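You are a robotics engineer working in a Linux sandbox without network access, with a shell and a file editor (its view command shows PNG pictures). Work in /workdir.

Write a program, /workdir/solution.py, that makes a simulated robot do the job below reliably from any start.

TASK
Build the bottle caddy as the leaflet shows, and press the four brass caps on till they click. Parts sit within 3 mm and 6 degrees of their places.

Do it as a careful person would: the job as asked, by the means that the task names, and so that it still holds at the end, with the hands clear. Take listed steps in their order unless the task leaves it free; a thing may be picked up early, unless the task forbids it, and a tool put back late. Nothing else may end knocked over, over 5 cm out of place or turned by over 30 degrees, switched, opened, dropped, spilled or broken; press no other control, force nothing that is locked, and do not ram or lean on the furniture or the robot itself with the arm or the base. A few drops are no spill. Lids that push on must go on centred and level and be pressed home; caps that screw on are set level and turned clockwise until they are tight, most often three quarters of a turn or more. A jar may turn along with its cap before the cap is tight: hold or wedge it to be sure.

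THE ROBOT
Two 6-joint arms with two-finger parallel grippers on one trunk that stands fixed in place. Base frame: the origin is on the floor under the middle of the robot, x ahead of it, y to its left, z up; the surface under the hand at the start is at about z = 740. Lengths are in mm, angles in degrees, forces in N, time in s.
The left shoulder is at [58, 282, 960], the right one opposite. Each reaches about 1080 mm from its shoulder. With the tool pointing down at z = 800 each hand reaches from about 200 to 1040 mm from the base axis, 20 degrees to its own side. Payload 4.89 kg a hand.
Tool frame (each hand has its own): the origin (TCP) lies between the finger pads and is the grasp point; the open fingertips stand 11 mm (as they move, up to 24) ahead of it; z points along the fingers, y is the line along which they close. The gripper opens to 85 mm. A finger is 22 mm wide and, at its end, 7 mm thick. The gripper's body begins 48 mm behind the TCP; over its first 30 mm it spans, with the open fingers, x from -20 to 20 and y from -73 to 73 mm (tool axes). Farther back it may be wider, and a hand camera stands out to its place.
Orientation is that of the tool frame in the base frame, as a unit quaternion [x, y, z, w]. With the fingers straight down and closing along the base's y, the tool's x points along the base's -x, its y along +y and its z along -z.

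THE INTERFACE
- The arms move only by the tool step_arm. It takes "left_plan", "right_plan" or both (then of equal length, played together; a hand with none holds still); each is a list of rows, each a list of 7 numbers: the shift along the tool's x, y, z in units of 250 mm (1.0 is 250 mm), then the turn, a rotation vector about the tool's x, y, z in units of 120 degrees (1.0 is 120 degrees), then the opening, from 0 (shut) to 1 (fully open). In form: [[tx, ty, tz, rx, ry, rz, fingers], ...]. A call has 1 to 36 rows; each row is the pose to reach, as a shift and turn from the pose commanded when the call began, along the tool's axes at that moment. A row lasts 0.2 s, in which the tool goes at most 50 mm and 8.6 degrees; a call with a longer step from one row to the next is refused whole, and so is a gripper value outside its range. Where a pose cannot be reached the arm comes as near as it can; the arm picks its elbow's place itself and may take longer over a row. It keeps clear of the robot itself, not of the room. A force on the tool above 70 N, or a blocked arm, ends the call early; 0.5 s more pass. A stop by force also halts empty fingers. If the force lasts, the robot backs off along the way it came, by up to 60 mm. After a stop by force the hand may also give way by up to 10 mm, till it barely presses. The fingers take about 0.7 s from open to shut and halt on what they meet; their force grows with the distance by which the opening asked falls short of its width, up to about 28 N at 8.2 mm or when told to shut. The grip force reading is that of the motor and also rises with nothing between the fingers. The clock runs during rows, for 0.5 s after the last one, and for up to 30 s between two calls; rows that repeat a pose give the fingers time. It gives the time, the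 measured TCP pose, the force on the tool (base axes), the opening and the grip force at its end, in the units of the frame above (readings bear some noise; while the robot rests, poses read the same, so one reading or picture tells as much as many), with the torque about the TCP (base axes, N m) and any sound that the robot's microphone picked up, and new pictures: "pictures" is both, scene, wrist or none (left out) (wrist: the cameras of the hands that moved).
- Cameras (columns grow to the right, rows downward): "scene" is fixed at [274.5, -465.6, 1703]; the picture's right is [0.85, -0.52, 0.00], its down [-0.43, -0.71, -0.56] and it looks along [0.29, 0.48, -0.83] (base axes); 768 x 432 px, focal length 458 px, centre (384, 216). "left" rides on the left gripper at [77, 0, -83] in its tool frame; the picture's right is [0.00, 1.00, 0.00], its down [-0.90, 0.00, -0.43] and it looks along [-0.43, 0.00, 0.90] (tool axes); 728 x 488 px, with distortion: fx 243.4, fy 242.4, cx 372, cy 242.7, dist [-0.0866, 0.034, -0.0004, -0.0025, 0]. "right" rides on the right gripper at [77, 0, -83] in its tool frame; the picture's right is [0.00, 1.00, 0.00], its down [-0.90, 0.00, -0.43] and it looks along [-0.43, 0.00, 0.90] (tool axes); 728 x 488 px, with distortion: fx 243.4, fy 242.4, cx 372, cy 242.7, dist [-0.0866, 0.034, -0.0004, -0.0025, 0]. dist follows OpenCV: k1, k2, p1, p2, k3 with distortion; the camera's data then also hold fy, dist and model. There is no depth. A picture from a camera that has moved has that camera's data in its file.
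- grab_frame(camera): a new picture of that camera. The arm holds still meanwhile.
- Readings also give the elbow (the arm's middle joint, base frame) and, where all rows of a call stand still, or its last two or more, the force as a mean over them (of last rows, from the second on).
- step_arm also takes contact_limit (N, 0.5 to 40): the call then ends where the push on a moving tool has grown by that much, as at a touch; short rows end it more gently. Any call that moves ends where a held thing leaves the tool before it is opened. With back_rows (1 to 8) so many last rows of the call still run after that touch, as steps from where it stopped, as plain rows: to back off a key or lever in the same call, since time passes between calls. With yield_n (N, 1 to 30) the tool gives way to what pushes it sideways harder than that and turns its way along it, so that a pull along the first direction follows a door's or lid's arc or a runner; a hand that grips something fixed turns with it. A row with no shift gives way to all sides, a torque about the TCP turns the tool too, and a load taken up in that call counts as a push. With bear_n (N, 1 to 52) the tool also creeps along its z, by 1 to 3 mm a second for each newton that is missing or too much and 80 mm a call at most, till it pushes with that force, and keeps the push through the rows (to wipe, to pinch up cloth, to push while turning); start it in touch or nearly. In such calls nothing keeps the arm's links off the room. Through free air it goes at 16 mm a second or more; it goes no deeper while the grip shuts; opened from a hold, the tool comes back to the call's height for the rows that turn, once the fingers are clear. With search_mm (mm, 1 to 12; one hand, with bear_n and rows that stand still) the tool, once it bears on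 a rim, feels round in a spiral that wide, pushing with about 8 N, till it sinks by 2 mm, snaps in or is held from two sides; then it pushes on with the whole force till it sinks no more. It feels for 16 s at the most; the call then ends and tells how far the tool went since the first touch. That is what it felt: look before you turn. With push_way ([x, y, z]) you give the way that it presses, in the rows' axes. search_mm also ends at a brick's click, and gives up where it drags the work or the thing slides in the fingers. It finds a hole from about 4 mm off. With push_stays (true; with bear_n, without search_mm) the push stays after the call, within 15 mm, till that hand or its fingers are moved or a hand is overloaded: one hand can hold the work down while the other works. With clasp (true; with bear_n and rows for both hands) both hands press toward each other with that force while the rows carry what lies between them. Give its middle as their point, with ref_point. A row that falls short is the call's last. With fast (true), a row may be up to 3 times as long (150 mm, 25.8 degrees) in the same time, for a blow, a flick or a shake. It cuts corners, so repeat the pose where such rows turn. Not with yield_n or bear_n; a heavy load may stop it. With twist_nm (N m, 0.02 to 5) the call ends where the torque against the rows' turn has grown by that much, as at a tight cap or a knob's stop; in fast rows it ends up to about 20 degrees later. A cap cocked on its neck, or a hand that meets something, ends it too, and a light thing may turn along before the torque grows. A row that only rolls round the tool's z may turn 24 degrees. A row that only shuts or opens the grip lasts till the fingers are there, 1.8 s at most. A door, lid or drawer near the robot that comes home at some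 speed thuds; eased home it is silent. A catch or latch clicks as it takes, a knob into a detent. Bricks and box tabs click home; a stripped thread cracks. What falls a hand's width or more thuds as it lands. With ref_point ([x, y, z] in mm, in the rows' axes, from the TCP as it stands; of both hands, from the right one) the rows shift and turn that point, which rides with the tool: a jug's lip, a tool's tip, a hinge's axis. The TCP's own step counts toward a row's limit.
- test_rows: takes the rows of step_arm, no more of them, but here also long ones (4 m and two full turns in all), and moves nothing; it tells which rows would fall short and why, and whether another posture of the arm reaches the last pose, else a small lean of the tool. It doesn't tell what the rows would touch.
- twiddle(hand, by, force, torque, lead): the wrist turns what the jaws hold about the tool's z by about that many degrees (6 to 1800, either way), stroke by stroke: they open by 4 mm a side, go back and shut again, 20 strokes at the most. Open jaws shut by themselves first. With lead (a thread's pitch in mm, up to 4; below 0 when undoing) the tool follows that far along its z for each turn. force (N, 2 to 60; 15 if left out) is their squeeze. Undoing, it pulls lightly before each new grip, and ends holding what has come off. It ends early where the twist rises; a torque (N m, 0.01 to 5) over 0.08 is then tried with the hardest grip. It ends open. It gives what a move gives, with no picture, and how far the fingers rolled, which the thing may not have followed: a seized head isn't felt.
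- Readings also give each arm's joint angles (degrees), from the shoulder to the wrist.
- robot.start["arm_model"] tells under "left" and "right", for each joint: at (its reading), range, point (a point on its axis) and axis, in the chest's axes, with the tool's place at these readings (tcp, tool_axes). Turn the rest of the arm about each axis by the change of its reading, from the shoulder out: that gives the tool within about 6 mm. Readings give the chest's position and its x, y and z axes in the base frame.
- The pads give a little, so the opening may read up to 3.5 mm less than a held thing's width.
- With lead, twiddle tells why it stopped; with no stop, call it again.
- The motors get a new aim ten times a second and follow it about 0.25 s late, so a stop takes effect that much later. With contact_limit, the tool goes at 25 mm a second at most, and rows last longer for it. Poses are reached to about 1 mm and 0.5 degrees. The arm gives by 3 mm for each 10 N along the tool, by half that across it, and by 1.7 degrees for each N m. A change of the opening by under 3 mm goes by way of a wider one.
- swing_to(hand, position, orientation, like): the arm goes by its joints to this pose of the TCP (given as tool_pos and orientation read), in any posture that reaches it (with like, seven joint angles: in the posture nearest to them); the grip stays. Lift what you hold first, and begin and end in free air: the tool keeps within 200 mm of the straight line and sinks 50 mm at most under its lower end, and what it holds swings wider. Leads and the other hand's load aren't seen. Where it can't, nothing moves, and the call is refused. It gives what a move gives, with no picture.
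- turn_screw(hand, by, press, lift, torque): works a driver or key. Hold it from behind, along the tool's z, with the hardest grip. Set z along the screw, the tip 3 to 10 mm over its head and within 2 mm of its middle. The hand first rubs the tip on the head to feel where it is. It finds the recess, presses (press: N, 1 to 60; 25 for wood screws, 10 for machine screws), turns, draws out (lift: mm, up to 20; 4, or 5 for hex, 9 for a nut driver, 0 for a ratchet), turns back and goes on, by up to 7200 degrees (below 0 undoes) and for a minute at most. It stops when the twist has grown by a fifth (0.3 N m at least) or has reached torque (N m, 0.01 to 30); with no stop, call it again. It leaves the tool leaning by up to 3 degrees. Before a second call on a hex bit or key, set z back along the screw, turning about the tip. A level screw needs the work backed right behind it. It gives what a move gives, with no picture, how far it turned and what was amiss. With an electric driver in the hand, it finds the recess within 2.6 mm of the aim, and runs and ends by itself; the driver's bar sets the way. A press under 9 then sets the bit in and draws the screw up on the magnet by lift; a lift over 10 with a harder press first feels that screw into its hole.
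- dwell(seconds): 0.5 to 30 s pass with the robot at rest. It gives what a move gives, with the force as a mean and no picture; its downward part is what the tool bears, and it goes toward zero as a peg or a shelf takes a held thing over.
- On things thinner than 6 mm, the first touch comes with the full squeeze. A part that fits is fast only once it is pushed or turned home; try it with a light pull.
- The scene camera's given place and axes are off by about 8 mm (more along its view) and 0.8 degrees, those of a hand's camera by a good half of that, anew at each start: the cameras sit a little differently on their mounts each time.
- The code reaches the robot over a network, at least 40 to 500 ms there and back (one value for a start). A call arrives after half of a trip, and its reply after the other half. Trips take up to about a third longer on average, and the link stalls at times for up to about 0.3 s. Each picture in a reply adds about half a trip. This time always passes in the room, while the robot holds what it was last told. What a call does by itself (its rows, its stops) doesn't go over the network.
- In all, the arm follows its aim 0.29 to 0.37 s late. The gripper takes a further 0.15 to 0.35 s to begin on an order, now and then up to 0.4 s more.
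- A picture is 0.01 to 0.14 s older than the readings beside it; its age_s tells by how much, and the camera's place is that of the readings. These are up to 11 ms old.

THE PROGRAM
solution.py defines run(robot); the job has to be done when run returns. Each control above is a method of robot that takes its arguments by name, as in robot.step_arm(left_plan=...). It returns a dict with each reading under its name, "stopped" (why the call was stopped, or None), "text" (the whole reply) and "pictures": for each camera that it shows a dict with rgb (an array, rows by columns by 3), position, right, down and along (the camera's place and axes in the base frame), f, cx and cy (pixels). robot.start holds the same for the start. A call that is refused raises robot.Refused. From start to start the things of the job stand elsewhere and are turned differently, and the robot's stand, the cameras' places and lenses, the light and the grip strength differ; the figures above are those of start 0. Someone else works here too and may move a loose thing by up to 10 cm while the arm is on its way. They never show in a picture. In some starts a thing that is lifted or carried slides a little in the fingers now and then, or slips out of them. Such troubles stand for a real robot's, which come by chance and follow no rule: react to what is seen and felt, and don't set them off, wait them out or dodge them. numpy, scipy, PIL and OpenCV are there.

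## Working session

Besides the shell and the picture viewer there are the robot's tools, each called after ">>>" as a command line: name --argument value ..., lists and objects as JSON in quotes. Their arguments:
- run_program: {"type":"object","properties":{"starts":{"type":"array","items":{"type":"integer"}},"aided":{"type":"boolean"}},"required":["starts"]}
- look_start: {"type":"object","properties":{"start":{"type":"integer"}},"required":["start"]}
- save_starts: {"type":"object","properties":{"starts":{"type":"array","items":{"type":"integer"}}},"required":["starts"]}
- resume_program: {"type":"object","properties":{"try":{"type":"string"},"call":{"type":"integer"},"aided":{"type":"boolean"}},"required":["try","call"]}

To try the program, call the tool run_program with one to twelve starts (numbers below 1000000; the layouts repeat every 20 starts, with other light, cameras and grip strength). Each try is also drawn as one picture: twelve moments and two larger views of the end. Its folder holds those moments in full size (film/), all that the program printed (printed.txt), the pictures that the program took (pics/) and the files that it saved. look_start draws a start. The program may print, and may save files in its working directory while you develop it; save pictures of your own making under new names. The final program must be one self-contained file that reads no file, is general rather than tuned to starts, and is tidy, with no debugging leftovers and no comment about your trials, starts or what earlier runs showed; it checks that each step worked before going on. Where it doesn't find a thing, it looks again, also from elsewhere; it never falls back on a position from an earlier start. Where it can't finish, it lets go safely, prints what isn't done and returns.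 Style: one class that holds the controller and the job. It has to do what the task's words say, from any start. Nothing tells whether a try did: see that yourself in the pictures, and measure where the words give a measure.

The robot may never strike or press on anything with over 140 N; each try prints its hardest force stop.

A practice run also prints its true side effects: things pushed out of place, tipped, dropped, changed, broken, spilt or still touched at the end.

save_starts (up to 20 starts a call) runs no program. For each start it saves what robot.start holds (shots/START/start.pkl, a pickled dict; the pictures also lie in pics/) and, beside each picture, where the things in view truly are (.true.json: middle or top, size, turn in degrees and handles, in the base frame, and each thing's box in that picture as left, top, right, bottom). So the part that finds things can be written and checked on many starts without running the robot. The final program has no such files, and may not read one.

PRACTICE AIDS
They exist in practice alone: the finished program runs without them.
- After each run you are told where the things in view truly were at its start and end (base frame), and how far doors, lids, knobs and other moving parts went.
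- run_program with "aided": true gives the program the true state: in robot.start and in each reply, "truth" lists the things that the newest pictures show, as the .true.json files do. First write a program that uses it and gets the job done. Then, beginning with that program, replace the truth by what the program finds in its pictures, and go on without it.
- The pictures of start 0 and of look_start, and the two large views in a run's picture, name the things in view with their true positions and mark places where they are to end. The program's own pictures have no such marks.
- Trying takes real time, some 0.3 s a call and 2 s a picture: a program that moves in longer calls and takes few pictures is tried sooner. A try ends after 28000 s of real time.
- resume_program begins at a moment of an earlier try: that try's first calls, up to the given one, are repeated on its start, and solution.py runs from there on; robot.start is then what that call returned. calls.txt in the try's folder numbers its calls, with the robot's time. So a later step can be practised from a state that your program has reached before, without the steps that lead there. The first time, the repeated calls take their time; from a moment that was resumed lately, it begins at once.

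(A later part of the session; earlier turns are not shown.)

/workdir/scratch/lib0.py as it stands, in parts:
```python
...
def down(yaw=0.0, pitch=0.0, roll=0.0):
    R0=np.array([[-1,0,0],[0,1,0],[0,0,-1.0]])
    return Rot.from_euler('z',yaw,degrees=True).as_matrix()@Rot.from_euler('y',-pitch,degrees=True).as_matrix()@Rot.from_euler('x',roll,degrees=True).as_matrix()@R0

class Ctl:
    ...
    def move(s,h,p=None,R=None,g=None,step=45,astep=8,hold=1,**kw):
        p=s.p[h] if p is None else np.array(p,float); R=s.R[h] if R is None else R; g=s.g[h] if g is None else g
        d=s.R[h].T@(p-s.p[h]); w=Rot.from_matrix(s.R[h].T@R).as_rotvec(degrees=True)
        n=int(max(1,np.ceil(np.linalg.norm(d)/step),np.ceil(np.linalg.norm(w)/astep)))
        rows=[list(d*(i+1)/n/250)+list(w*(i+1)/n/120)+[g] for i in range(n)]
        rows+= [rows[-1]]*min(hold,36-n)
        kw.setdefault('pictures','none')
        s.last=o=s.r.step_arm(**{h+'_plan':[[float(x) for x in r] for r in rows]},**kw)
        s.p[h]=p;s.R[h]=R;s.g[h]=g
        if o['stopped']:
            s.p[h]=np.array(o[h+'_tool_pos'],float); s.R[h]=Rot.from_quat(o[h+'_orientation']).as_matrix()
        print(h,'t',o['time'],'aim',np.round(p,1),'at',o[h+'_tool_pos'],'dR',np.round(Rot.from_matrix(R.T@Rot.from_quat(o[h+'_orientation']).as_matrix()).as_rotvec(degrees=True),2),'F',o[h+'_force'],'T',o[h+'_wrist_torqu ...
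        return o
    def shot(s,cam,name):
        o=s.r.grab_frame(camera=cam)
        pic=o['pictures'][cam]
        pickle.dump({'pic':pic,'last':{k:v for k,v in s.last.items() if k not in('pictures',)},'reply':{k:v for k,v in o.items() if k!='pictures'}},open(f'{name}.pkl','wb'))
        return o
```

View /workdir/runs/002_start0/film.png

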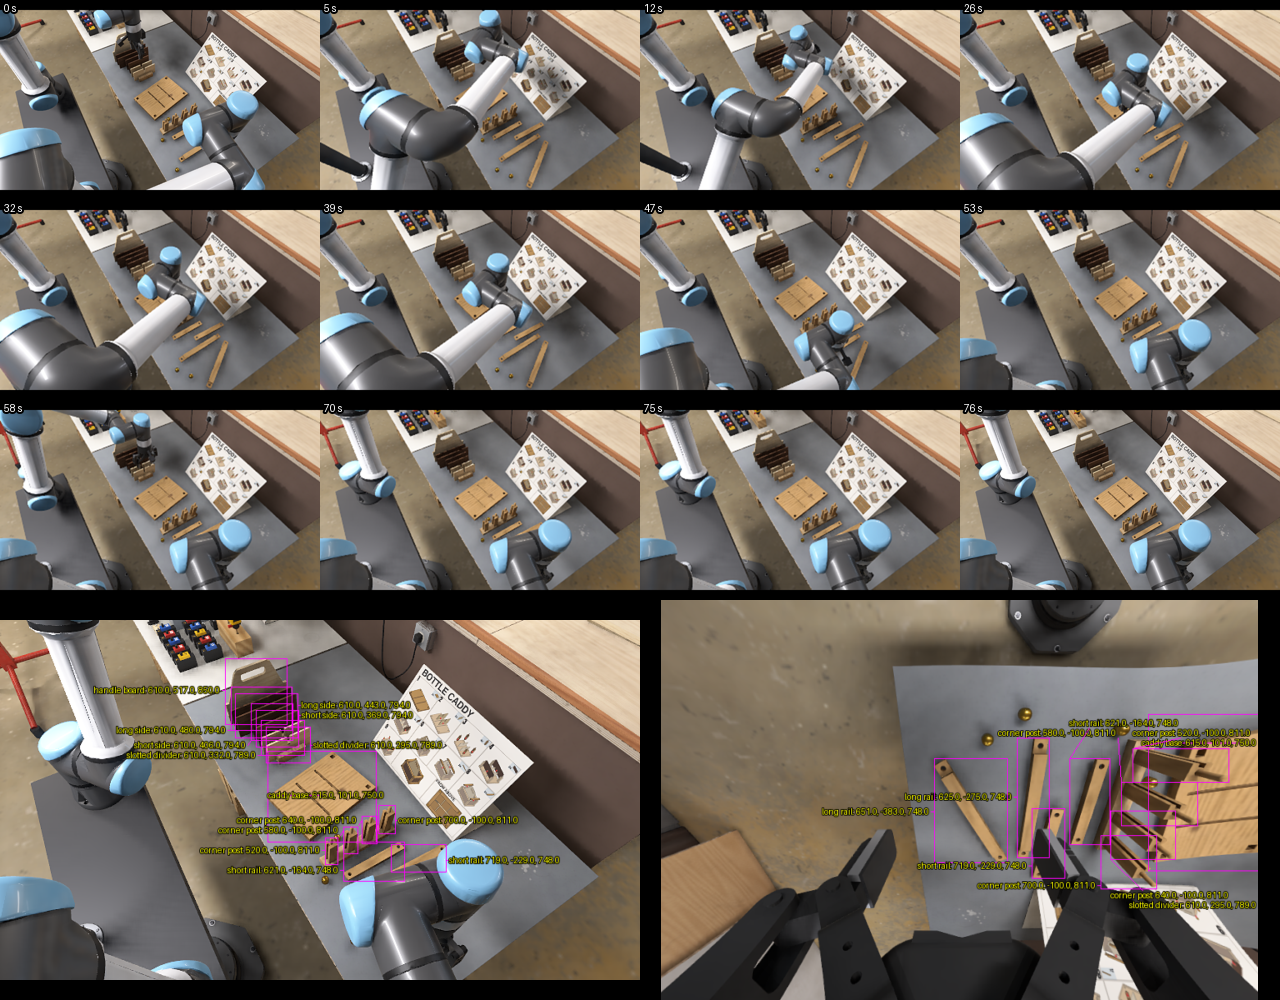

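```bash
cd /workdir; cat > scratch/mont.py <<'EOF'
import sys,pickle
from PIL import Image
def load(p):
    if p.endswith('.pkl'): return Image.fromarray(pickle.load(open(p,'rb'))['pic']['rgb'])
    return Image.open(p).convert('RGB')
out=sys.argv[1]; cols=int(sys.argv[2]); sc=float(sys.argv[3]); crop=sys.argv[4]; files=sys.argv[5:]
ims=[load(f) for f in files]
if crop!='-': ims=[i.crop(tuple(map(int,crop.split(',')))) for i in ims]
ims=[i.resize((int(i.width*sc),int(i.height*sc)),Image.LANCZOS) for i in ims]
w=max(i.width for i in ims);h=max(i.height for i in ims)
M=Image.new('RGB',(w*cols,h*((len(ims)+cols-1)//cols)))
for k,i in enumerate(ims): M.paste(i,((k%cols)*w,(k//cols)*h))
M.save(out)
EOF
R=runs/002_start0; python3 scratch/mont.py scratch/a.png 2 1 - $R/leaf{1,2,3,4}.pkl; python3 scratch/mont.py scratch/b.png 2 1 - $R/{base0,post0,post1,post2,post3,rail0}.pkl;  python3 scratch/mont.py scratch/c.png 2 1 - $R/{rail1,rack0,rack1,rack2}.pkl
```

```text
(no output)
```

View /workdir/scratch/a.png

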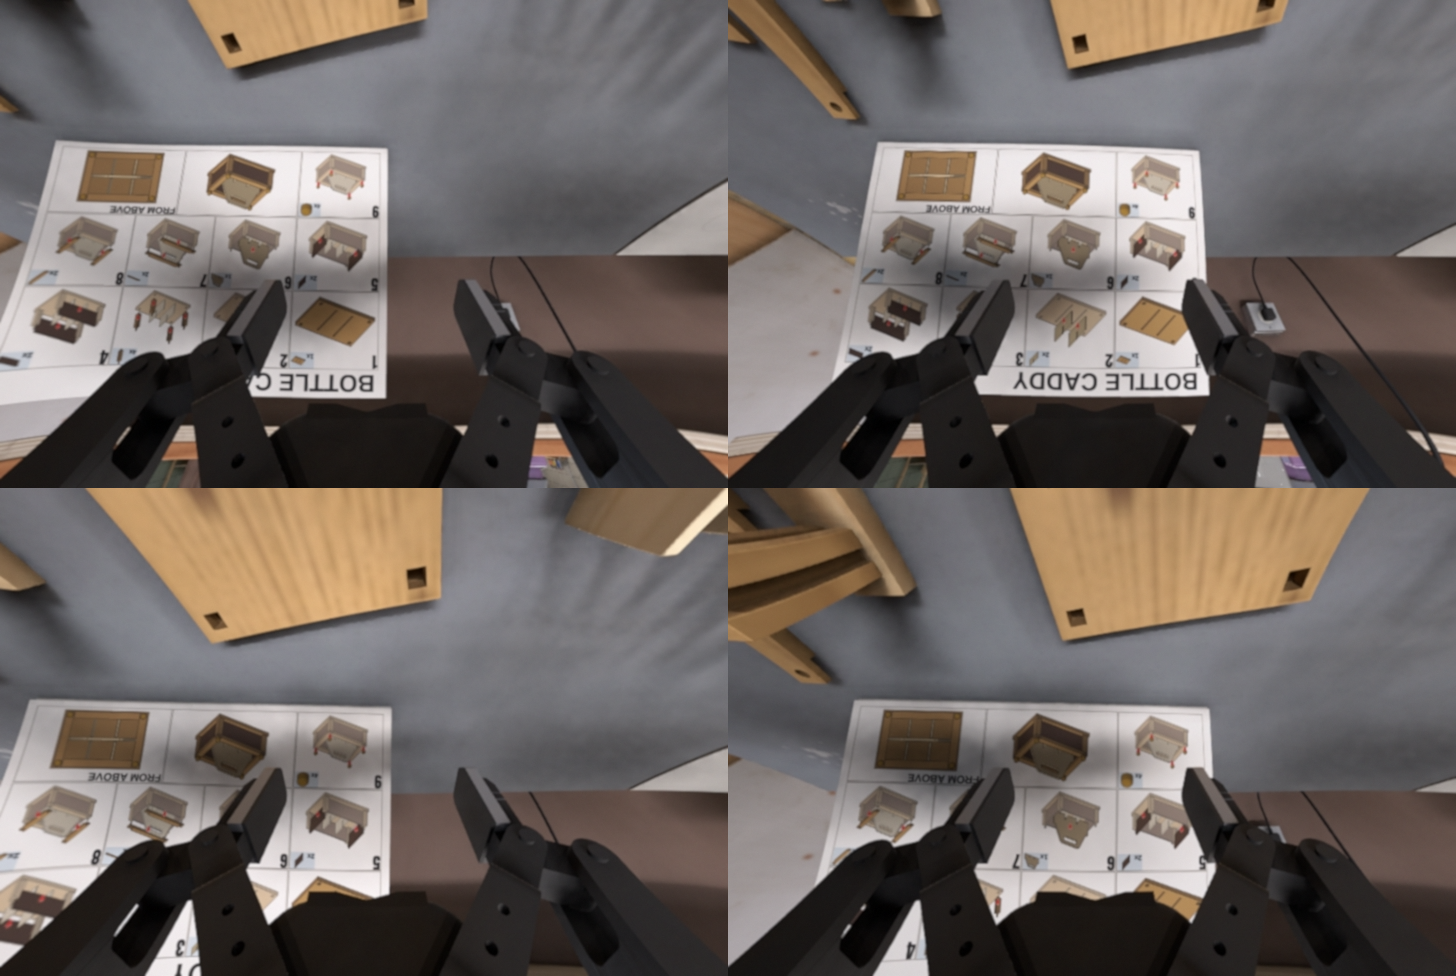

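View /workdir/scratch/b.png

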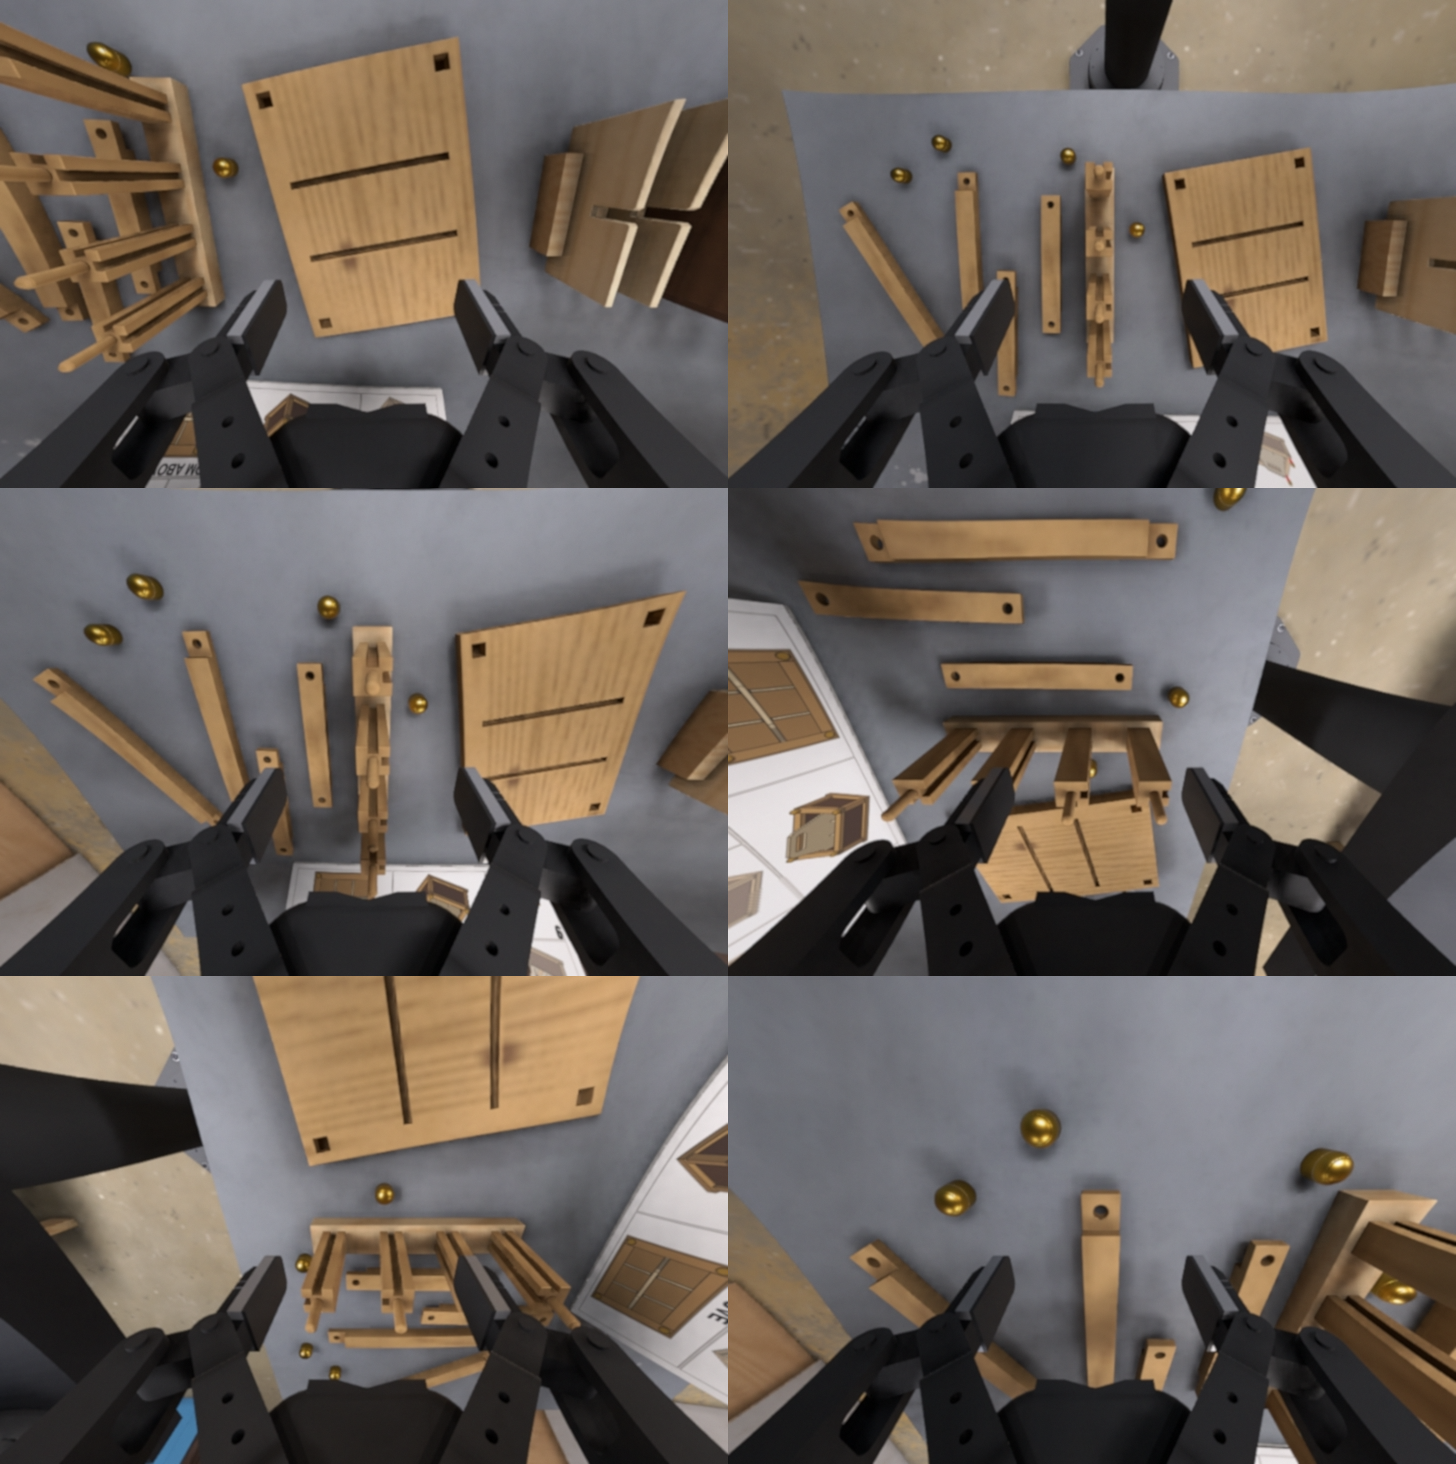

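View /workdir/scratch/c.png

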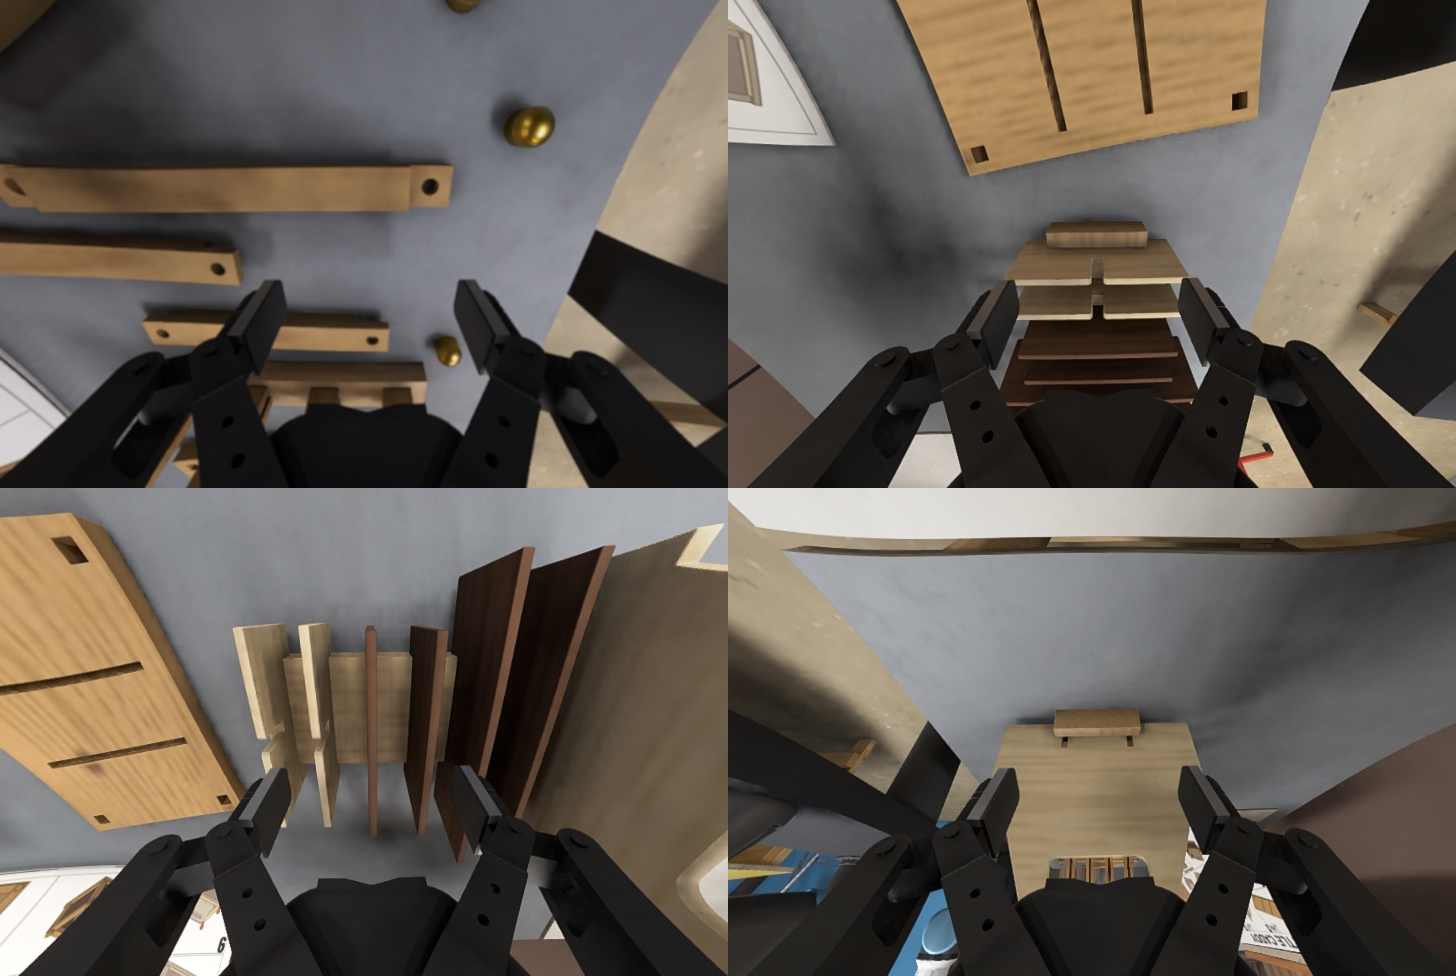

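```bash
cd /workdir; cat > scratch/cam.py <<'EOF'
import numpy as np, pickle, cv2
from scipy.spatial.transform import Rotation as Rot
class Cam:
    def __init__(s,pic,dx=None):
        s.rgb=pic['rgb']; s.p=np.array(pic['position'],float)
        R=np.array([pic['right'],pic['down'],pic['along']],float).T
        u,_,vt=np.linalg.svd(R); s.R=u@vt
        if dx is not None:
            s.p=s.p+s.R@dx[:3]; s.R=s.R@Rot.from_rotvec(dx[3:6],degrees=True).as_matrix()
        s.K=np.array([[pic['f'],0,pic['cx']],[0,pic.get('fy',pic['f']),pic['cy']],[0,0,1.]])
        s.d=np.array(pic.get('dist',np.zeros(5)),float)
    def proj(s,X):
        c=(np.asarray(X,float)-s.p)@s.R
        x=c[...,0]/c[...,2];y=c[...,1]/c[...,2];r=x*x+y*y
        k1,k2,p1,p2,k3=s.d; f=1+r*(k1+r*(k2+r*k3))
        u=x*f+2*p1*x*y+p2*(r+2*x*x); v=y*f+p1*(r+2*y*y)+2*p2*x*y
        return np.stack([u*s.K[0,0]+s.K[0,2],v*s.K[1,1]+s.K[1,2]],-1)
    def ray(s,uv):
        uv=np.asarray(uv,float)
        n=cv2.undistortPointsIter(uv.reshape(-1,1,2),s.K,s.d,None,None,(3,50,1e-9)).reshape(-1,2)
        d=np.c_[n,np.ones(len(n))]@s.R.T
        return (d/np.linalg.norm(d,axis=1,keepdims=True)).reshape(uv.shape[:-1]+(3,))
    def onz(s,uv,z):
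        d=s.ray(uv); return s.p+d*((z-s.p[2])/d[...,2:3])
    def ortho(s,o,a,b,w,h,sc):
        i,j=np.meshgrid(np.arange(int(w*sc))/sc,np.arange(int(h*sc))/sc)
        X=np.array(o)+i[...,None]*np.array(a)+j[...,None]*np.array(b)
        uv=s.proj(X).astype(np.float32)
        return cv2.remap(s.rgb,uv[...,0],uv[...,1],cv2.INTER_CUBIC)
def load(f,dx=None): return Cam(pickle.load(open(f,'rb'))['pic'],dx)
def tri(obs):
    A=np.zeros((3,3));b=np.zeros(3)
    for c,uv in obs:
        d=c.ray(uv);M=np.eye(3)-np.outer(d,d);A+=M;b+=M@c.p
    return np.linalg.solve(A,b)
EOF
cd scratch; python3 -c "
from cam import *
R='../runs/002_start0/'
a,b=load(R+'leaf1.pkl'),load(R+'leaf2.pkl')
print(tri([(a,(387,149)),(b,(1198-728,151))]),tri([(a,(56,141)),(b,(879-728,142))]),tri([(a,(386,397)),(b,(1209-728,395))]))
"
```

```text
[857.87080437 191.62639403 739.38993357] [ 839.9113466  -221.22645195  745.18304008] [1009.36671604  186.9575083   998.41483728]
```

```bash
cd /workdir; cat scratch/lib0.py > solution.py; cat >> solution.py <<'EOF'

def run(robot):
    c=Ctl(robot)
    c.move('right',[520,-480,1050])
    L='left'
    c.move(L,[640,200,1050])
    c.move(L,[760,90,1050],down(0,45))
    k=0
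    for y in (95,-105):
        for s_ in ((290,200,115) if y>0 else (115,200,290)):
            c.move(L,[848+0.5*s_-0.866*50,y,740+0.866*s_+25],down(0,45)); c.shot(L,f'leaf{k}'); k+=1
    c.move(L,[700,50,1050],down(0,0))
    # base from several sides
    k=0
    for p,R in [([660,100,900],down(11,-15)),([615,160,900],down(101,-10)),([560,100,900],down(160,-15)),([615,60,920],down(-79,-10)),([600,100,800],down(11,0)),([590,160,790],down(11,0)),([615,140,790],down(101,0))]:
        c.move(L,[p[0],p[1],max(920,c.p[L][2])]); c.move(L,None,R); c.move(L,p,R); c.shot(L,f'base{k}');k+=1
        c.move(L,[p[0],p[1],930])
    # post tops
    c.move(L,[600,0,960],down(0,0))
    c.move(L,[597,-100,900],down(0,0)); c.shot(L,'ptop0')
    c.move(L,[597,-100,960],down(0,0))
    c.move(L,[580,-23,960],down(90,0))
    c.move(L,[580,-23,860],down(90,0)); c.shot(L,'ptop1')
    c.move(L,[580,-23,980],down(90,0))
    c.move(L,[600,150,1050],down(0,0))
    # left looks to the right, level
    c.move(L,[600,60,1050],down(-90,0))
    c.move(L,[600,30,1020],down(-90,65))
    H='right'
    c.move(H,[580,-250,1000],down(0,0),g=0.5)
    c.move(L,[600,100,1020],down(-90,65))
    c.move(H,[580,-100,960]);c.move(H,[580,-100,850]); c.shot(H,'pg0'); c.move(H,g=0,hold=3); c.shot(H,'pg1')
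    c.move(H,[580,-100,1000]); c.shot(H,'pg2')
    c.move(L,[580,-30,990],down(-90,65)); c.shot(L,'pside0')
    c.move(H,None,down(90,0)); c.shot(L,'pside1')
    c.move(H,None,down(45,0)); c.shot(L,'pside2')
    c.move(L,[580,50,1080],down(-90,65)); c.move(H,None,down(90,0)); c.shot(L,'grip0')
    c.move(H,None,down(0,0));c.shot(L,'grip1')
    c.move(L,[580,100,1080],down(-90,65))
    c.move(H,[580,-100,880]);c.move(H,[580,-100,849],contact_limit=8); c.move(H,g=0.5,hold=3); c.move(H,[580,-100,1000])
    c.move(H,None,down(90,0),g=0.0);c.move(L,[580,50,1080],down(-90,65));c.shot(L,'grip2')
    c.move(H,g=1,hold=3);c.shot(L,'grip3')
    c.move(H,[500,-200,1000])
    c.move(L,[580,200,1080],down(-90,0))
    c.move(L,[610,400,1080],down(0,0),g=0.35)
    # handle board
    c.move(L,[610,517,1000]);c.move(L,[610,517,950]);c.shot(L,'hg0');c.move(L,g=0,hold=3);c.move(L,[610,517,1090]); c.shot(L,'hg1')
    c.move(L,[610,200,1090])
    c.move(H,[610,-100,1050],down(90,65));c.move(H,[610,100,1040]); c.shot(H,'hside0')
    c.move(H,[610,150,980]); c.shot(H,'hside1')
    c.move(H,[610,0,1000])
    c.move(L,[610,517,1090]);c.move(L,[610,517,985]);c.move(L,[610,517,949],contact_limit=8);c.move(L,g=0.35,hold=3);c.move(L,[610,517,1090])
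    c.move(L,[580,295,1000]);c.move(L,[580,295,827]);c.shot(L,'dg0');c.move(L,g=0,hold=3);c.move(L,[580,295,1000]); c.shot(L,'dg1')
    c.move(L,[580,200,1000]);c.move(H,[610,130,1010]); c.shot(H,'dside0')
    c.move(H,[610,0,1000])
    c.move(L,[580,295,1000]);c.move(L,[580,295,860]);c.move(L,[580,295,826],contact_limit=8);c.move(L,g=0.35,hold=3);c.move(L,[580,295,1000])
EOF
```

```text
(no output)
```

>>> run_program --starts '[0]'

```text
start 0: the program ran to its end; ended at 207 s after 128 calls; force stops 0; side effects: none; picture: runs/003_start0/film.png
truly, at the start (base frame, mm): caddy base middle [615.0, 101.0, 750.0], turned 11.0 degrees; corner post middle [520.0, -100.0, 811.0], turned 90.0 degrees; corner post middle [580.0, -100.0, 811.0], turned 90.0 degrees; corner post middle [640.0, -100.0, 811.0], turned 90.0 degrees; corner post middle [700.0, -100.0, 811.0], turned 90.0 degrees; slotted divider middle [610.0, 295.0, 789.0], turned 0.0 degrees; short side middle [610.0, 369.0, 794.0], turned 0.0 degrees; long side middle [610.0, 443.0, 794.0], turned 0.0 degrees; slotted divider middle [610.0, 332.0, 789.0], turned 0.0 degrees; short side middle [610.0, 406.0, 794.0], turned 0.0 degrees; long side middle [610.0, 480.0, 794.0], turned 0.0 degrees; handle board middle [610.0, 517.0, 850.0], turned 0.0 degrees; long rail middle [625.0, -275.0, 748.0], turned 0.0 degrees; short rail middle [621.0, -164.0, 748.0], turned -1.0 degrees; long rail middle [651.0, -383.0, 748.0], turned -151.0 degrees; short rail middle [719.0, -229.0, 748.0], turned -3.0 degrees
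truly, at the end (base frame, mm): caddy base middle [615.0, 101.0, 750.0], turned 11.0 degrees; corner post middle [520.0, -100.0, 811.0], turned 90.0 degrees; corner post middle [581.0, -99.0, 811.0], turned 90.0 degrees; corner post middle [640.0, -100.0, 811.0], turned 90.0 degrees; corner post middle [700.0, -100.0, 811.0], turned 90.0 degrees; slotted divider middle [610.0, 295.0, 789.0], turned 0.0 degrees; short side middle [610.0, 369.0, 794.0], turned 0.0 degrees; long side middle [610.0, 443.0, 794.0], turned 0.0 degrees; slotted divider middle [610.0, 332.0, 789.0], turned 0.0 degrees; short side middle [610.0, 406.0, 794.0], turned 0.0 degrees; long side middle [610.0, 480.0, 794.0], turned 0.0 degrees; handle board middle [610.0, 517.0, 850.0], turned 0.0 degrees; long rail middle [625.0, -275.0, 748.0], turned 0.0 degrees; short rail middle [621.0, -164.0, 748.0], turned -1.0 degrees; long rail middle [651.0, -383.0, 748.0], turned -151.0 degrees; short rail middle [719.0, -229.0, 748.0], turned -3.0 degrees
 [0.0, 0.3, -0.2] T [0.0, 0.01, 0.03] w 84.8 0.1 None
left t 173.5 aim [ 610.  517. 1090.] at [260.5, 318.0, 1030.0] dR [ 12.81  -8.5  -56.63] F [0.4, -1.1, -0.1] T [0.02, -0.01, -0.01] w 0.0 22.8 None
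left t 175.2 aim [610. 517. 985.] at [283.2, 304.7, 928.1] dR [ 12.69  -8.5  -56.63] F [-0.1, 0.2, -0.3] T [0.0, -0.03, -0.02] w 0.0 22.2 None
left t 177.7 aim [610. 517. 949.] at [292.3, 299.6, 894.0] dR [ 12.69  -8.5  -56.63] F [0.5, -0.1, 0.3] T [-0.01, -0.01, 0.0] w 0.0 22.8 None
left t 180.0 aim [610. 517. 949.] at [292.1, 299.7, 893.9] dR [ 12.69  -8.5  -56.63] F [0.1, -0.4, -0.3] T [-0.03, -0.02, 0.04] w 30.0 0.1 None
left t 182.0 aim [ 610.  517. 1090.] at [261.9, 316.9, 1029.6] dR [ 12.81  -8.5  -56.63] F [0.4, 0.5, -0.2] T [0.0, -0.02, 0.01] w 30.0 0.0 None
left t 184.3 aim [ 580.  295. 1000.] at [445.1, 164.9, 998.4] dR [ 12.69  -8.38 -56.63] F [0.3, -0.4, 0.4] T [0.0, 0.01, 0.0] w 30.0 0.0 None
left t 186.2 aim [580. 295. 827.] at [484.3, 143.1, 829.5] dR [ 12.69  -8.5  -56.63] F [0.0, 0.7, -0.7] T [-0.01, 0.0, 0.01] w 30.0 0.2 None
left t 188.9 aim [580. 295. 827.] at [484.4, 143.1, 829.6] dR [ 12.69  -8.5  -56.63] F [0.3, 0.0, -0.7] T [-0.03, -0.01, -0.04] w 0.0 23.2 None
left t 190.8 aim [ 580.  295. 1000.] at [446.5, 163.7, 997.8] dR [ 12.82  -8.51 -56.68] F [-0.1, -0.3, -0.2] T [0.01, 0.01, -0.01] w 0.0 22.5 None
left t 193.0 aim [ 580.  200. 1000.] at [520.5, 114.9, 1020.9] dR [ 12.57  -8.38 -56.64] F [-0.1, 0.4, 0.4] T [0.01, -0.03, -0.03] w 0.0 22.4 None
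right t 194.7 aim [ 610.  130. 1010.] at [607.8, 130.8, 1009.0] dR [-0.21 -0.11  0.13] F [0.2, -0.1, -0.6] T [-0.02, 0.02, -0.02] w 84.8 0.1 None
right t 196.8 aim [ 610.    0. 1000.] at [610.3, 0.1, 1000.0] dR [-0.04 -0.22 -0.07] F [0.3, 0.6, -0.5] T [-0.01, 0.0, -0.02] w 84.8 0.1 None
left t 198.6 aim [ 580.  295. 1000.] at [443.1, 164.4, 998.5] dR [ 12.81  -8.5  -56.63] F [0.3, -0.4, -0.3] T [-0.03, 0.02, 0.02] w 0.0 23.0 None
left t 200.5 aim [580. 295. 860.] at [476.0, 145.9, 859.8] dR [ 12.69  -8.5  -56.63] F [-1.1, -0.8, -0.6] T [0.01, 0.01, 0.0] w 0.0 22.9 None
left t 203.0 aim [580. 295. 826.] at [484.6, 141.2, 827.4] dR [ 12.69  -8.5  -56.63] F [-0.4, 0.0, 0.1] T [0.01, 0.02, 0.0] w 0.0 23.0 None
left t 205.3 aim [580. 295. 826.] at [484.6, 141.2, 827.4] dR [ 12.69  -8.5  -56.63] F [-0.1, 0.2, -0.1] T [0.02, -0.03, 0.01] w 30.1 0.1 None
left t 207.2 aim [ 580.  295. 1000.] at [444.9, 164.9, 996.7] dR [ 12.81  -8.5  -56.63] F [-0.2, 0.2, 0.2] T [0.0, 0.02, -0.02] w 30.1 0.0 None
```

```bash
cd /workdir; python3 - <<'EOF'
import re,numpy as np
for l in open('runs/003_start0/printed.txt'):
    m=re.match(r'(\w+) t ([\d.]+) aim \[(.*?)\] at \[(.*?)\] dR \[(.*?)\] (.*)',l)
    if m and float(m[2])<170:
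        a=np.array(m[3].split(),float);b=np.array(m[4].split(','),float)
        print(m[1][0],m[2],a.astype(int),np.round(b-a,1),np.round(np.array(m[5].split(),float),1), m[6][m[6].index('w '):][:70] if m[1]=='right' or 'None' not in m[6] else '')
EOF
```

```text
r 1.8 [ 520 -480 1050] [-0.1 -0.6 -1.2] [0. 0. 0.] w 85.4 0.1 None
l 3.5 [ 640  200 1050] [-0.6 -1.4 -2. ] [0.  0.  0.1] 
l 5.8 [ 760   90 1050] [ 0.  -1.4  0.4] [ 0.1  0.1 -0.2] 
l 8.2 [ 949   95 1016] [-0.7 -0.6  1.2] [ 0.1  0.1 -0.2] 
l 10.1 [904  95 938] [-2.2 -1.1  1.9] [ 0.1  0.1 -0.2] 
l 12.1 [862  95 864] [-1.5  0.8  0.9] [ 0.1  0.1 -0.2] 
l 14.6 [ 862 -105  864] [-0.5 -1.2  0.8] [ 0.1  0.2 -0.2] 
l 16.6 [ 904 -105  938] [-0.1 -2.7 -0.5] [ 0.1  0.2 -0.2] 
l 18.5 [ 949 -105 1016] [-4.  -1.2 -6.9] [ 0.2  0.1 -0.2] 
l 21.5 [ 700   50 1050] [-4.2  1.9 -6.7] [ 0.2 -0.1  0.2] 
l 23.1 [ 660  100 1050] [-3.7  0.7 -5.8] [0.2 0.  0.2] 
l 24.8 [ 660  100 1050] [-4.4  0.5 -5.5] [ 0.2 -0.1  0. ] 
l 26.8 [660 100 900] [-2.8  1.1 -6.5] [ 0.2 -0.1  0. ] 
l 28.4 [660 100 930] [-3.3  0.  -5.4] [ 0.2 -0.1  0. ] 
l 29.9 [615 160 930] [-4.2  2.7 -6. ] [ 0.3 -0.2  0. ] 
l 33.4 [615 160 930] [-3.4  0.  -6.4] [0.1 0.2 0.2] 
l 34.8 [615 160 900] [-4.5  0.7 -7.2] [-0.1  0.2  0.3] 
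l 36.5 [615 160 930] [-3.   0.1 -6.9] [0.1 0.2 0.2] 
l 38.0 [560 100 930] [-2.3 -0.5 -6.6] [0.1 0.2 0.2] 
l 40.5 [560 100 930] [-3.6  2.  -6.5] [-0.9 -0.2  3.6] 
l 41.8 [560 100 900] [-4.3  2.  -6.6] [-0.8 -0.3  3.6] 
l 43.5 [560 100 930] [-4.2  2.2 -7.2] [-0.8 -0.3  3.6] 
l 44.9 [615  60 930] [-30.5  23.   -7.5] [-1.1 -0.3  4.7] 
l 46.0 [615  60 930] [-29.7  23.6  -7.3] [-26.9   2.7 122.8] 
l 47.4 [615  60 920] [-31.3  23.5  -7.6] [-27.1   2.2 122.8] 
l 49.0 [615  60 930] [-31.7  22.5  -7.8] [-27.    2.3 122.8] 
l 50.4 [600 100 930] [ 24.1 -28.1  -4.2] [-27.1   2.2 122.8] 
l 51.5 [600 100 930] [ 24.9 -27.2  -4. ] [  18.3    6.4 -143.9] 
l 53.2 [600 100 800] [ 57.7 -41.5   1.3] [  18.3    6.4 -143.9] 
l 55.3 [600 100 930] [ 26.1 -28.9  -4.3] [  18.3    6.4 -143.9] 
l 56.4 [590 160 930] [ 32.  -96.2  -4.4] [  18.3    6.3 -142.8] 
l 57.7 [590 160 930] [ 32.2 -96.   -4.4] [  18.2    6.5 -142.8] 
l 59.6 [590 160 790] [  64.  -111.2   -2.1] [  18.2    6.5 -142.8] 
l 61.9 [590 160 930] [ 31.4 -95.8  -7.2] [  18.2    6.5 -142.8] 
l 63.2 [615 140 930] [ -1.7 -43.7 -12.8] [  18.2    6.5 -142.8] 
l 64.3 [615 140 930] [ -1.3 -41.8 -12.8] [  6.   14.1 -56.5] 
l 67.1 [615 140 790] [ 31.3 -58.7  -5. ] [  6.   14.2 -56. ] 
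l 69.4 [615 140 930] [ -1.4 -43.8 -10.6] [  5.7  14.4 -56.6] 
l 74.0 [600   0 960] [112.8  15.9  23.3] [ 12.9  -8.4 -56.8] 
l 75.7 [ 597 -100  900] [208.2  52.2  50.2] [ 12.9  -8.4 -56.8] 
l 77.5 [ 597 -100  960] [194.2  60.2  50.4] [ 12.9  -8.4 -56.8] 
l 81.0 [580 -23 960] [140.3   7.6  29.5] [  8.6  13.  -56.4] 
l 82.8 [580 -23 860] [161.2  -4.3  32.6] [  8.5  12.9 -56.4] 
l 84.8 [580 -23 980] [133.7  11.   28.2] [  8.6  13.  -56.4] 
l 88.4 [ 600  150 1050] [-28.9 -45.7 -16.9] [ 13.3  -8.4 -56.7] 
l 91.9 [ 600   60 1050] [43.  -2.   5.8] [ -8.4 -13.1 -56.6] 
l 94.8 [ 600   30 1020] [74.5  7.7 14.3] [-54.9 -12.8 -16.3] 
r 97.1 [ 580 -250 1000] [-0.6  0.8  2.2] [-0.1  0.   0. ] w 43.2 0.1 None
l 98.6 [ 600  100 1020] [ 18.3 -25.8  -3.6] [-55.  -13.  -16.2] 
r 100.5 [ 580 -100  960] [-0.1  0.4  0.5] [-0.1  0.   0. ] w 43.2 0.0 None
r 102.3 [ 580 -100  850] [-0.6 -1.7 -0.6] [-0.1  0.   0. ] w 43.2 0.1 None
r 105.0 [ 580 -100  850] [-0.5 -1.7 -0.4] [-0.1  0.   0. ] w 23.9 28.1 None
r 107.3 [ 580 -100 1000] [0.6 0.6 0.4] [-0.1  0.   0. ] w 23.9 28.0 None
l 109.4 [580 -30 990] [139.   13.7  29.2] [-54.9 -12.8 -16.2] 
r 113.3 [ 580 -100 1000] [ 0.2 -0.6 -0.1] [ 0.2 -0.  -0. ] w 23.9 28.0 None
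r 116.0 [ 580 -100 1000] [-0.2 -0.4 -0.3] [ 0.3 -0.  -0.3] w 23.9 28.1 None
l 118.1 [ 580   50 1080] [ 54.5 -10.9   9.1] [-55.  -12.9 -16.3] 
r 120.4 [ 580 -100 1000] [-0.6  0.1 -0.3] [ 0.2 -0.  -0. ] w 23.9 27.9 None
r 124.3 [ 580 -100 1000] [-0.4 -0.2 -0.2] [ 0.2  0.  -0.3] w 23.9 27.9 None
l 126.2 [ 580  100 1080] [ 13.6 -35.8  -4.7] [-55.  -12.9 -16.3] 
r 127.9 [ 580 -100  880] [ 0.1  0.2 -1.2] [-0.1 -0.1  0.2] w 23.9 27.7 None
r 130.2 [ 580 -100  849] [0.7 0.4 0.4] [-0.1  0.1  0.2] w 23.9 27.7 None
r 132.3 [ 580 -100  849] [ 0.6  0.1 -0.6] [-0.1  0.1  0.2] w 43.3 0.0 None
r 134.2 [ 580 -100 1000] [ 1.5 -0.3 -0.6] [-0.1  0.   0.2] w 43.3 0.0 None
r 137.7 [ 580 -100 1000] [ 0.3  0.4 -0.2] [-0.2  0.  -0. ] w 0.0 22.4 None
l 139.3 [ 580   50 1080] [ 54.1 -12.8   8.5] [-55.  -12.9 -16.3] 
r 142.2 [ 580 -100 1000] [ 0.3  0.3 -0.2] [-0.2  0.   0.1] w 84.8 0.1 None
r 144.4 [ 500 -200 1000] [ 1.4  0.7 -0.7] [-0.2  0.   0.1] w 84.8 0.1 None
l 147.2 [ 580  200 1080] [-67.1 -82.8 -31.7] [ -8.2 -13.  -56.4] 
l 150.8 [ 610  400 1080] [-243.  -150.3  -81.4] [ 12.7  -8.5 -56.7] 
l 152.7 [ 610  517 1000] [-317.8 -215.8 -107.1] [ 12.8  -8.5 -56.6] 
l 153.8 [610 517 950] [-317.7 -215.8  -56.9] [ 12.7  -8.5 -56.6] 
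l 156.3 [610 517 950] [-317.7 -215.8  -56.9] [ 12.7  -8.5 -56.6] 
l 158.3 [ 610  517 1090] [-349.8 -199.3  -62.4] [ 12.8  -8.5 -56.7] 
l 161.5 [ 610  200 1090] [-93.5 -49.5  18.7] [ 12.7  -8.5 -56.6] 
r 164.4 [ 610 -100 1050] [ 0.   1.1 -0.5] [-0.  -0.2 -0. ] w 84.8 0.1 None
r 166.5 [ 610  100 1040] [ 0.7  0.  -0.1] [-0.1 -0.1  0. ] w 84.8 0.1 None
r 168.5 [610 150 980] [0.6 0.3 0.7] [-0.1 -0.2  0.1] w 84.8 0.1 None
```

```bash
cd /workdir; python3 - <<'EOF'
s=open('scratch/lib0.py').read()
s=s.replace("""        if o['stopped']:
""","""        if o['stopped'] or np.linalg.norm(p-o[h+'_tool_pos'])>5 or np.linalg.norm(Rot.from_matrix(R.T@Rot.from_quat(o[h+'_orientation']).as_matrix()).as_rotvec(degrees=True))>1.5:
            print('RESYNC',o['text'][:100].replace('\\n',' '))
""")
s=s.replace("""        print(h,'t',o['time'],'aim',np.round(p,1),'at',o[h+'_tool_pos'],""","""        print(h[0],o['time'],np.round(p,1),'d',np.round(o[h+'_tool_pos']-p,1),""")
open('scratch/lib0.py','w').write(s)
EOF
cat scratch/lib0.py > solution.py; cat >> solution.py <<'EOF'

def run(robot):
    c=Ctl(robot)
    c.move('right',[520,-480,1050])
    L='left';H='right'
    c.move(L,[640,200,1000])
    print('SMALL')
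    for d in [(0,0,0),(0.5,0,0),(0.5,0,0),(0.5,0,0),(-0.5,0,0),(-0.5,0,0),(0,1,0),(0,-1,0),(0,0,-2),(0,0,-2),(0,0,-5),(0,0,-5),(0,0,-10),(0,0,-10),(0,0,-10),(0,0,-20),(0,0,-20),(0,0,20),(0,0,20),(0,0,10),(0,0,10)]:
        c.move(L,c.p[L]+d,hold=0)
    print('END')
    k=0
    for p,R in [([660,100,900],down(11,-15)),([615,160,900],down(101,-10)),([615,100,920],down(0,0)),([615,60,920],down(-79,-10)),([560,100,900],down(-169,-15)),([600,100,800],down(-79,0)),([590,160,790],down(11,0)),([615,140,790],down(101,0))]:
        c.move(L,[p[0],p[1],930]); c.move(L,None,R); c.move(L,p,R); c.shot(L,f'base{k}');k+=1
        c.move(L,[p[0],p[1],930])
    # post tops
    c.move(L,[600,0,960],down(0,0))
    c.move(L,[597,-100,900],down(0,0)); c.shot(L,'ptop0')
    c.move(L,[597,-100,960],down(0,0))
    c.move(L,[580,-160,960],down(-90,0))
    c.move(L,[580,-170,860],down(-90,0)); c.shot(L,'ptop1')
    c.move(L,[580,-170,980],down(-90,0))
    c.move(L,[600,150,1050],down(-90,0))
    c.move(L,[600,100,1020],down(-90,65))
    c.move(H,[580,-250,1000],down(0,0),g=0.5)
    c.move(H,[580,-100,960]);c.move(H,[580,-100,850]); c.move(H,g=0,hold=3)
    c.move(H,[580,-100,1020])
    c.move(L,[580,-55,950],down(-90,65)); c.shot(L,'pside0')
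    c.move(H,None,down(90,0)); c.shot(L,'pside1')
    c.move(H,None,down(45,0)); c.shot(L,'pside2')
    c.move(L,[580,50,1080],down(-90,65)); c.move(H,None,down(90,0)); c.shot(L,'grip0')
    c.move(H,None,down(0,0));c.shot(L,'grip1')
    c.move(L,[580,100,1080],down(-90,65))
    c.move(H,[580,-100,880]);c.move(H,[580,-100,849],contact_limit=8); c.move(H,g=0.5,hold=3); c.move(H,[580,-100,1020])
    c.move(H,None,down(90,0),g=0.0);c.move(L,[580,50,1080],down(-90,65));c.shot(L,'grip2')
    c.move(H,g=1,hold=3);c.shot(L,'grip3')
    c.move(H,[500,-200,1000])
    c.move(L,[580,200,1080],down(-90,0))
    c.move(L,[610,400,1080],down(0,0),g=0.35)
    # handle board
    c.move(L,[610,517,1000]);c.move(L,[610,517,950]);c.shot(L,'hg0');c.move(L,g=0,hold=3);c.move(L,[610,517,1090]); c.shot(L,'hg1')
    c.move(L,[610,200,1090])
    c.move(H,[610,-100,1050],down(90,65));c.move(H,[610,100,1040]); c.shot(H,'hside0')
    c.move(H,[610,150,940]); c.shot(H,'hside1')
    c.move(H,[610,0,1000])
    c.move(L,[610,517,1090]);c.move(L,[610,517,985]);c.move(L,[610,517,949],contact_limit=8);c.move(L,g=0.35,hold=3);c.move(L,[610,517,1090])
    c.move(L,[580,295,1000]);c.move(L,[580,295,827]);c.shot(L,'dg0');c.move(L,g=0,hold=3);c.move(L,[580,295,1000]); c.shot(L,'dg1')
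    c.move(L,[580,200,1000]);c.move(H,[610,140,990]); c.shot(H,'dside0')
    c.move(H,[610,0,1000])
    c.move(L,[580,295,1000]);c.move(L,[580,295,860]);c.move(L,[580,295,826],contact_limit=8);c.move(L,g=0.35,hold=3);c.move(L,[580,295,1000])
    print('.\n'*1000)
EOF
R=runs/003_start0; python3 - <<'EOF'
import pickle
from PIL import Image
M=Image.new('RGB',(1456,1080))
for i,k in enumerate([0,5,1,4,2,3]):
    im=Image.fromarray(pickle.load(open(f'runs/003_start0/leaf{k}.pkl','rb'))['pic']['rgb']).crop((0,0,728,360)).rotate(180)
    M.paste(im,((i%2)*728,(i//2)*360))
M.save('scratch/a.png')
EOF
```

```text
(no output)
```

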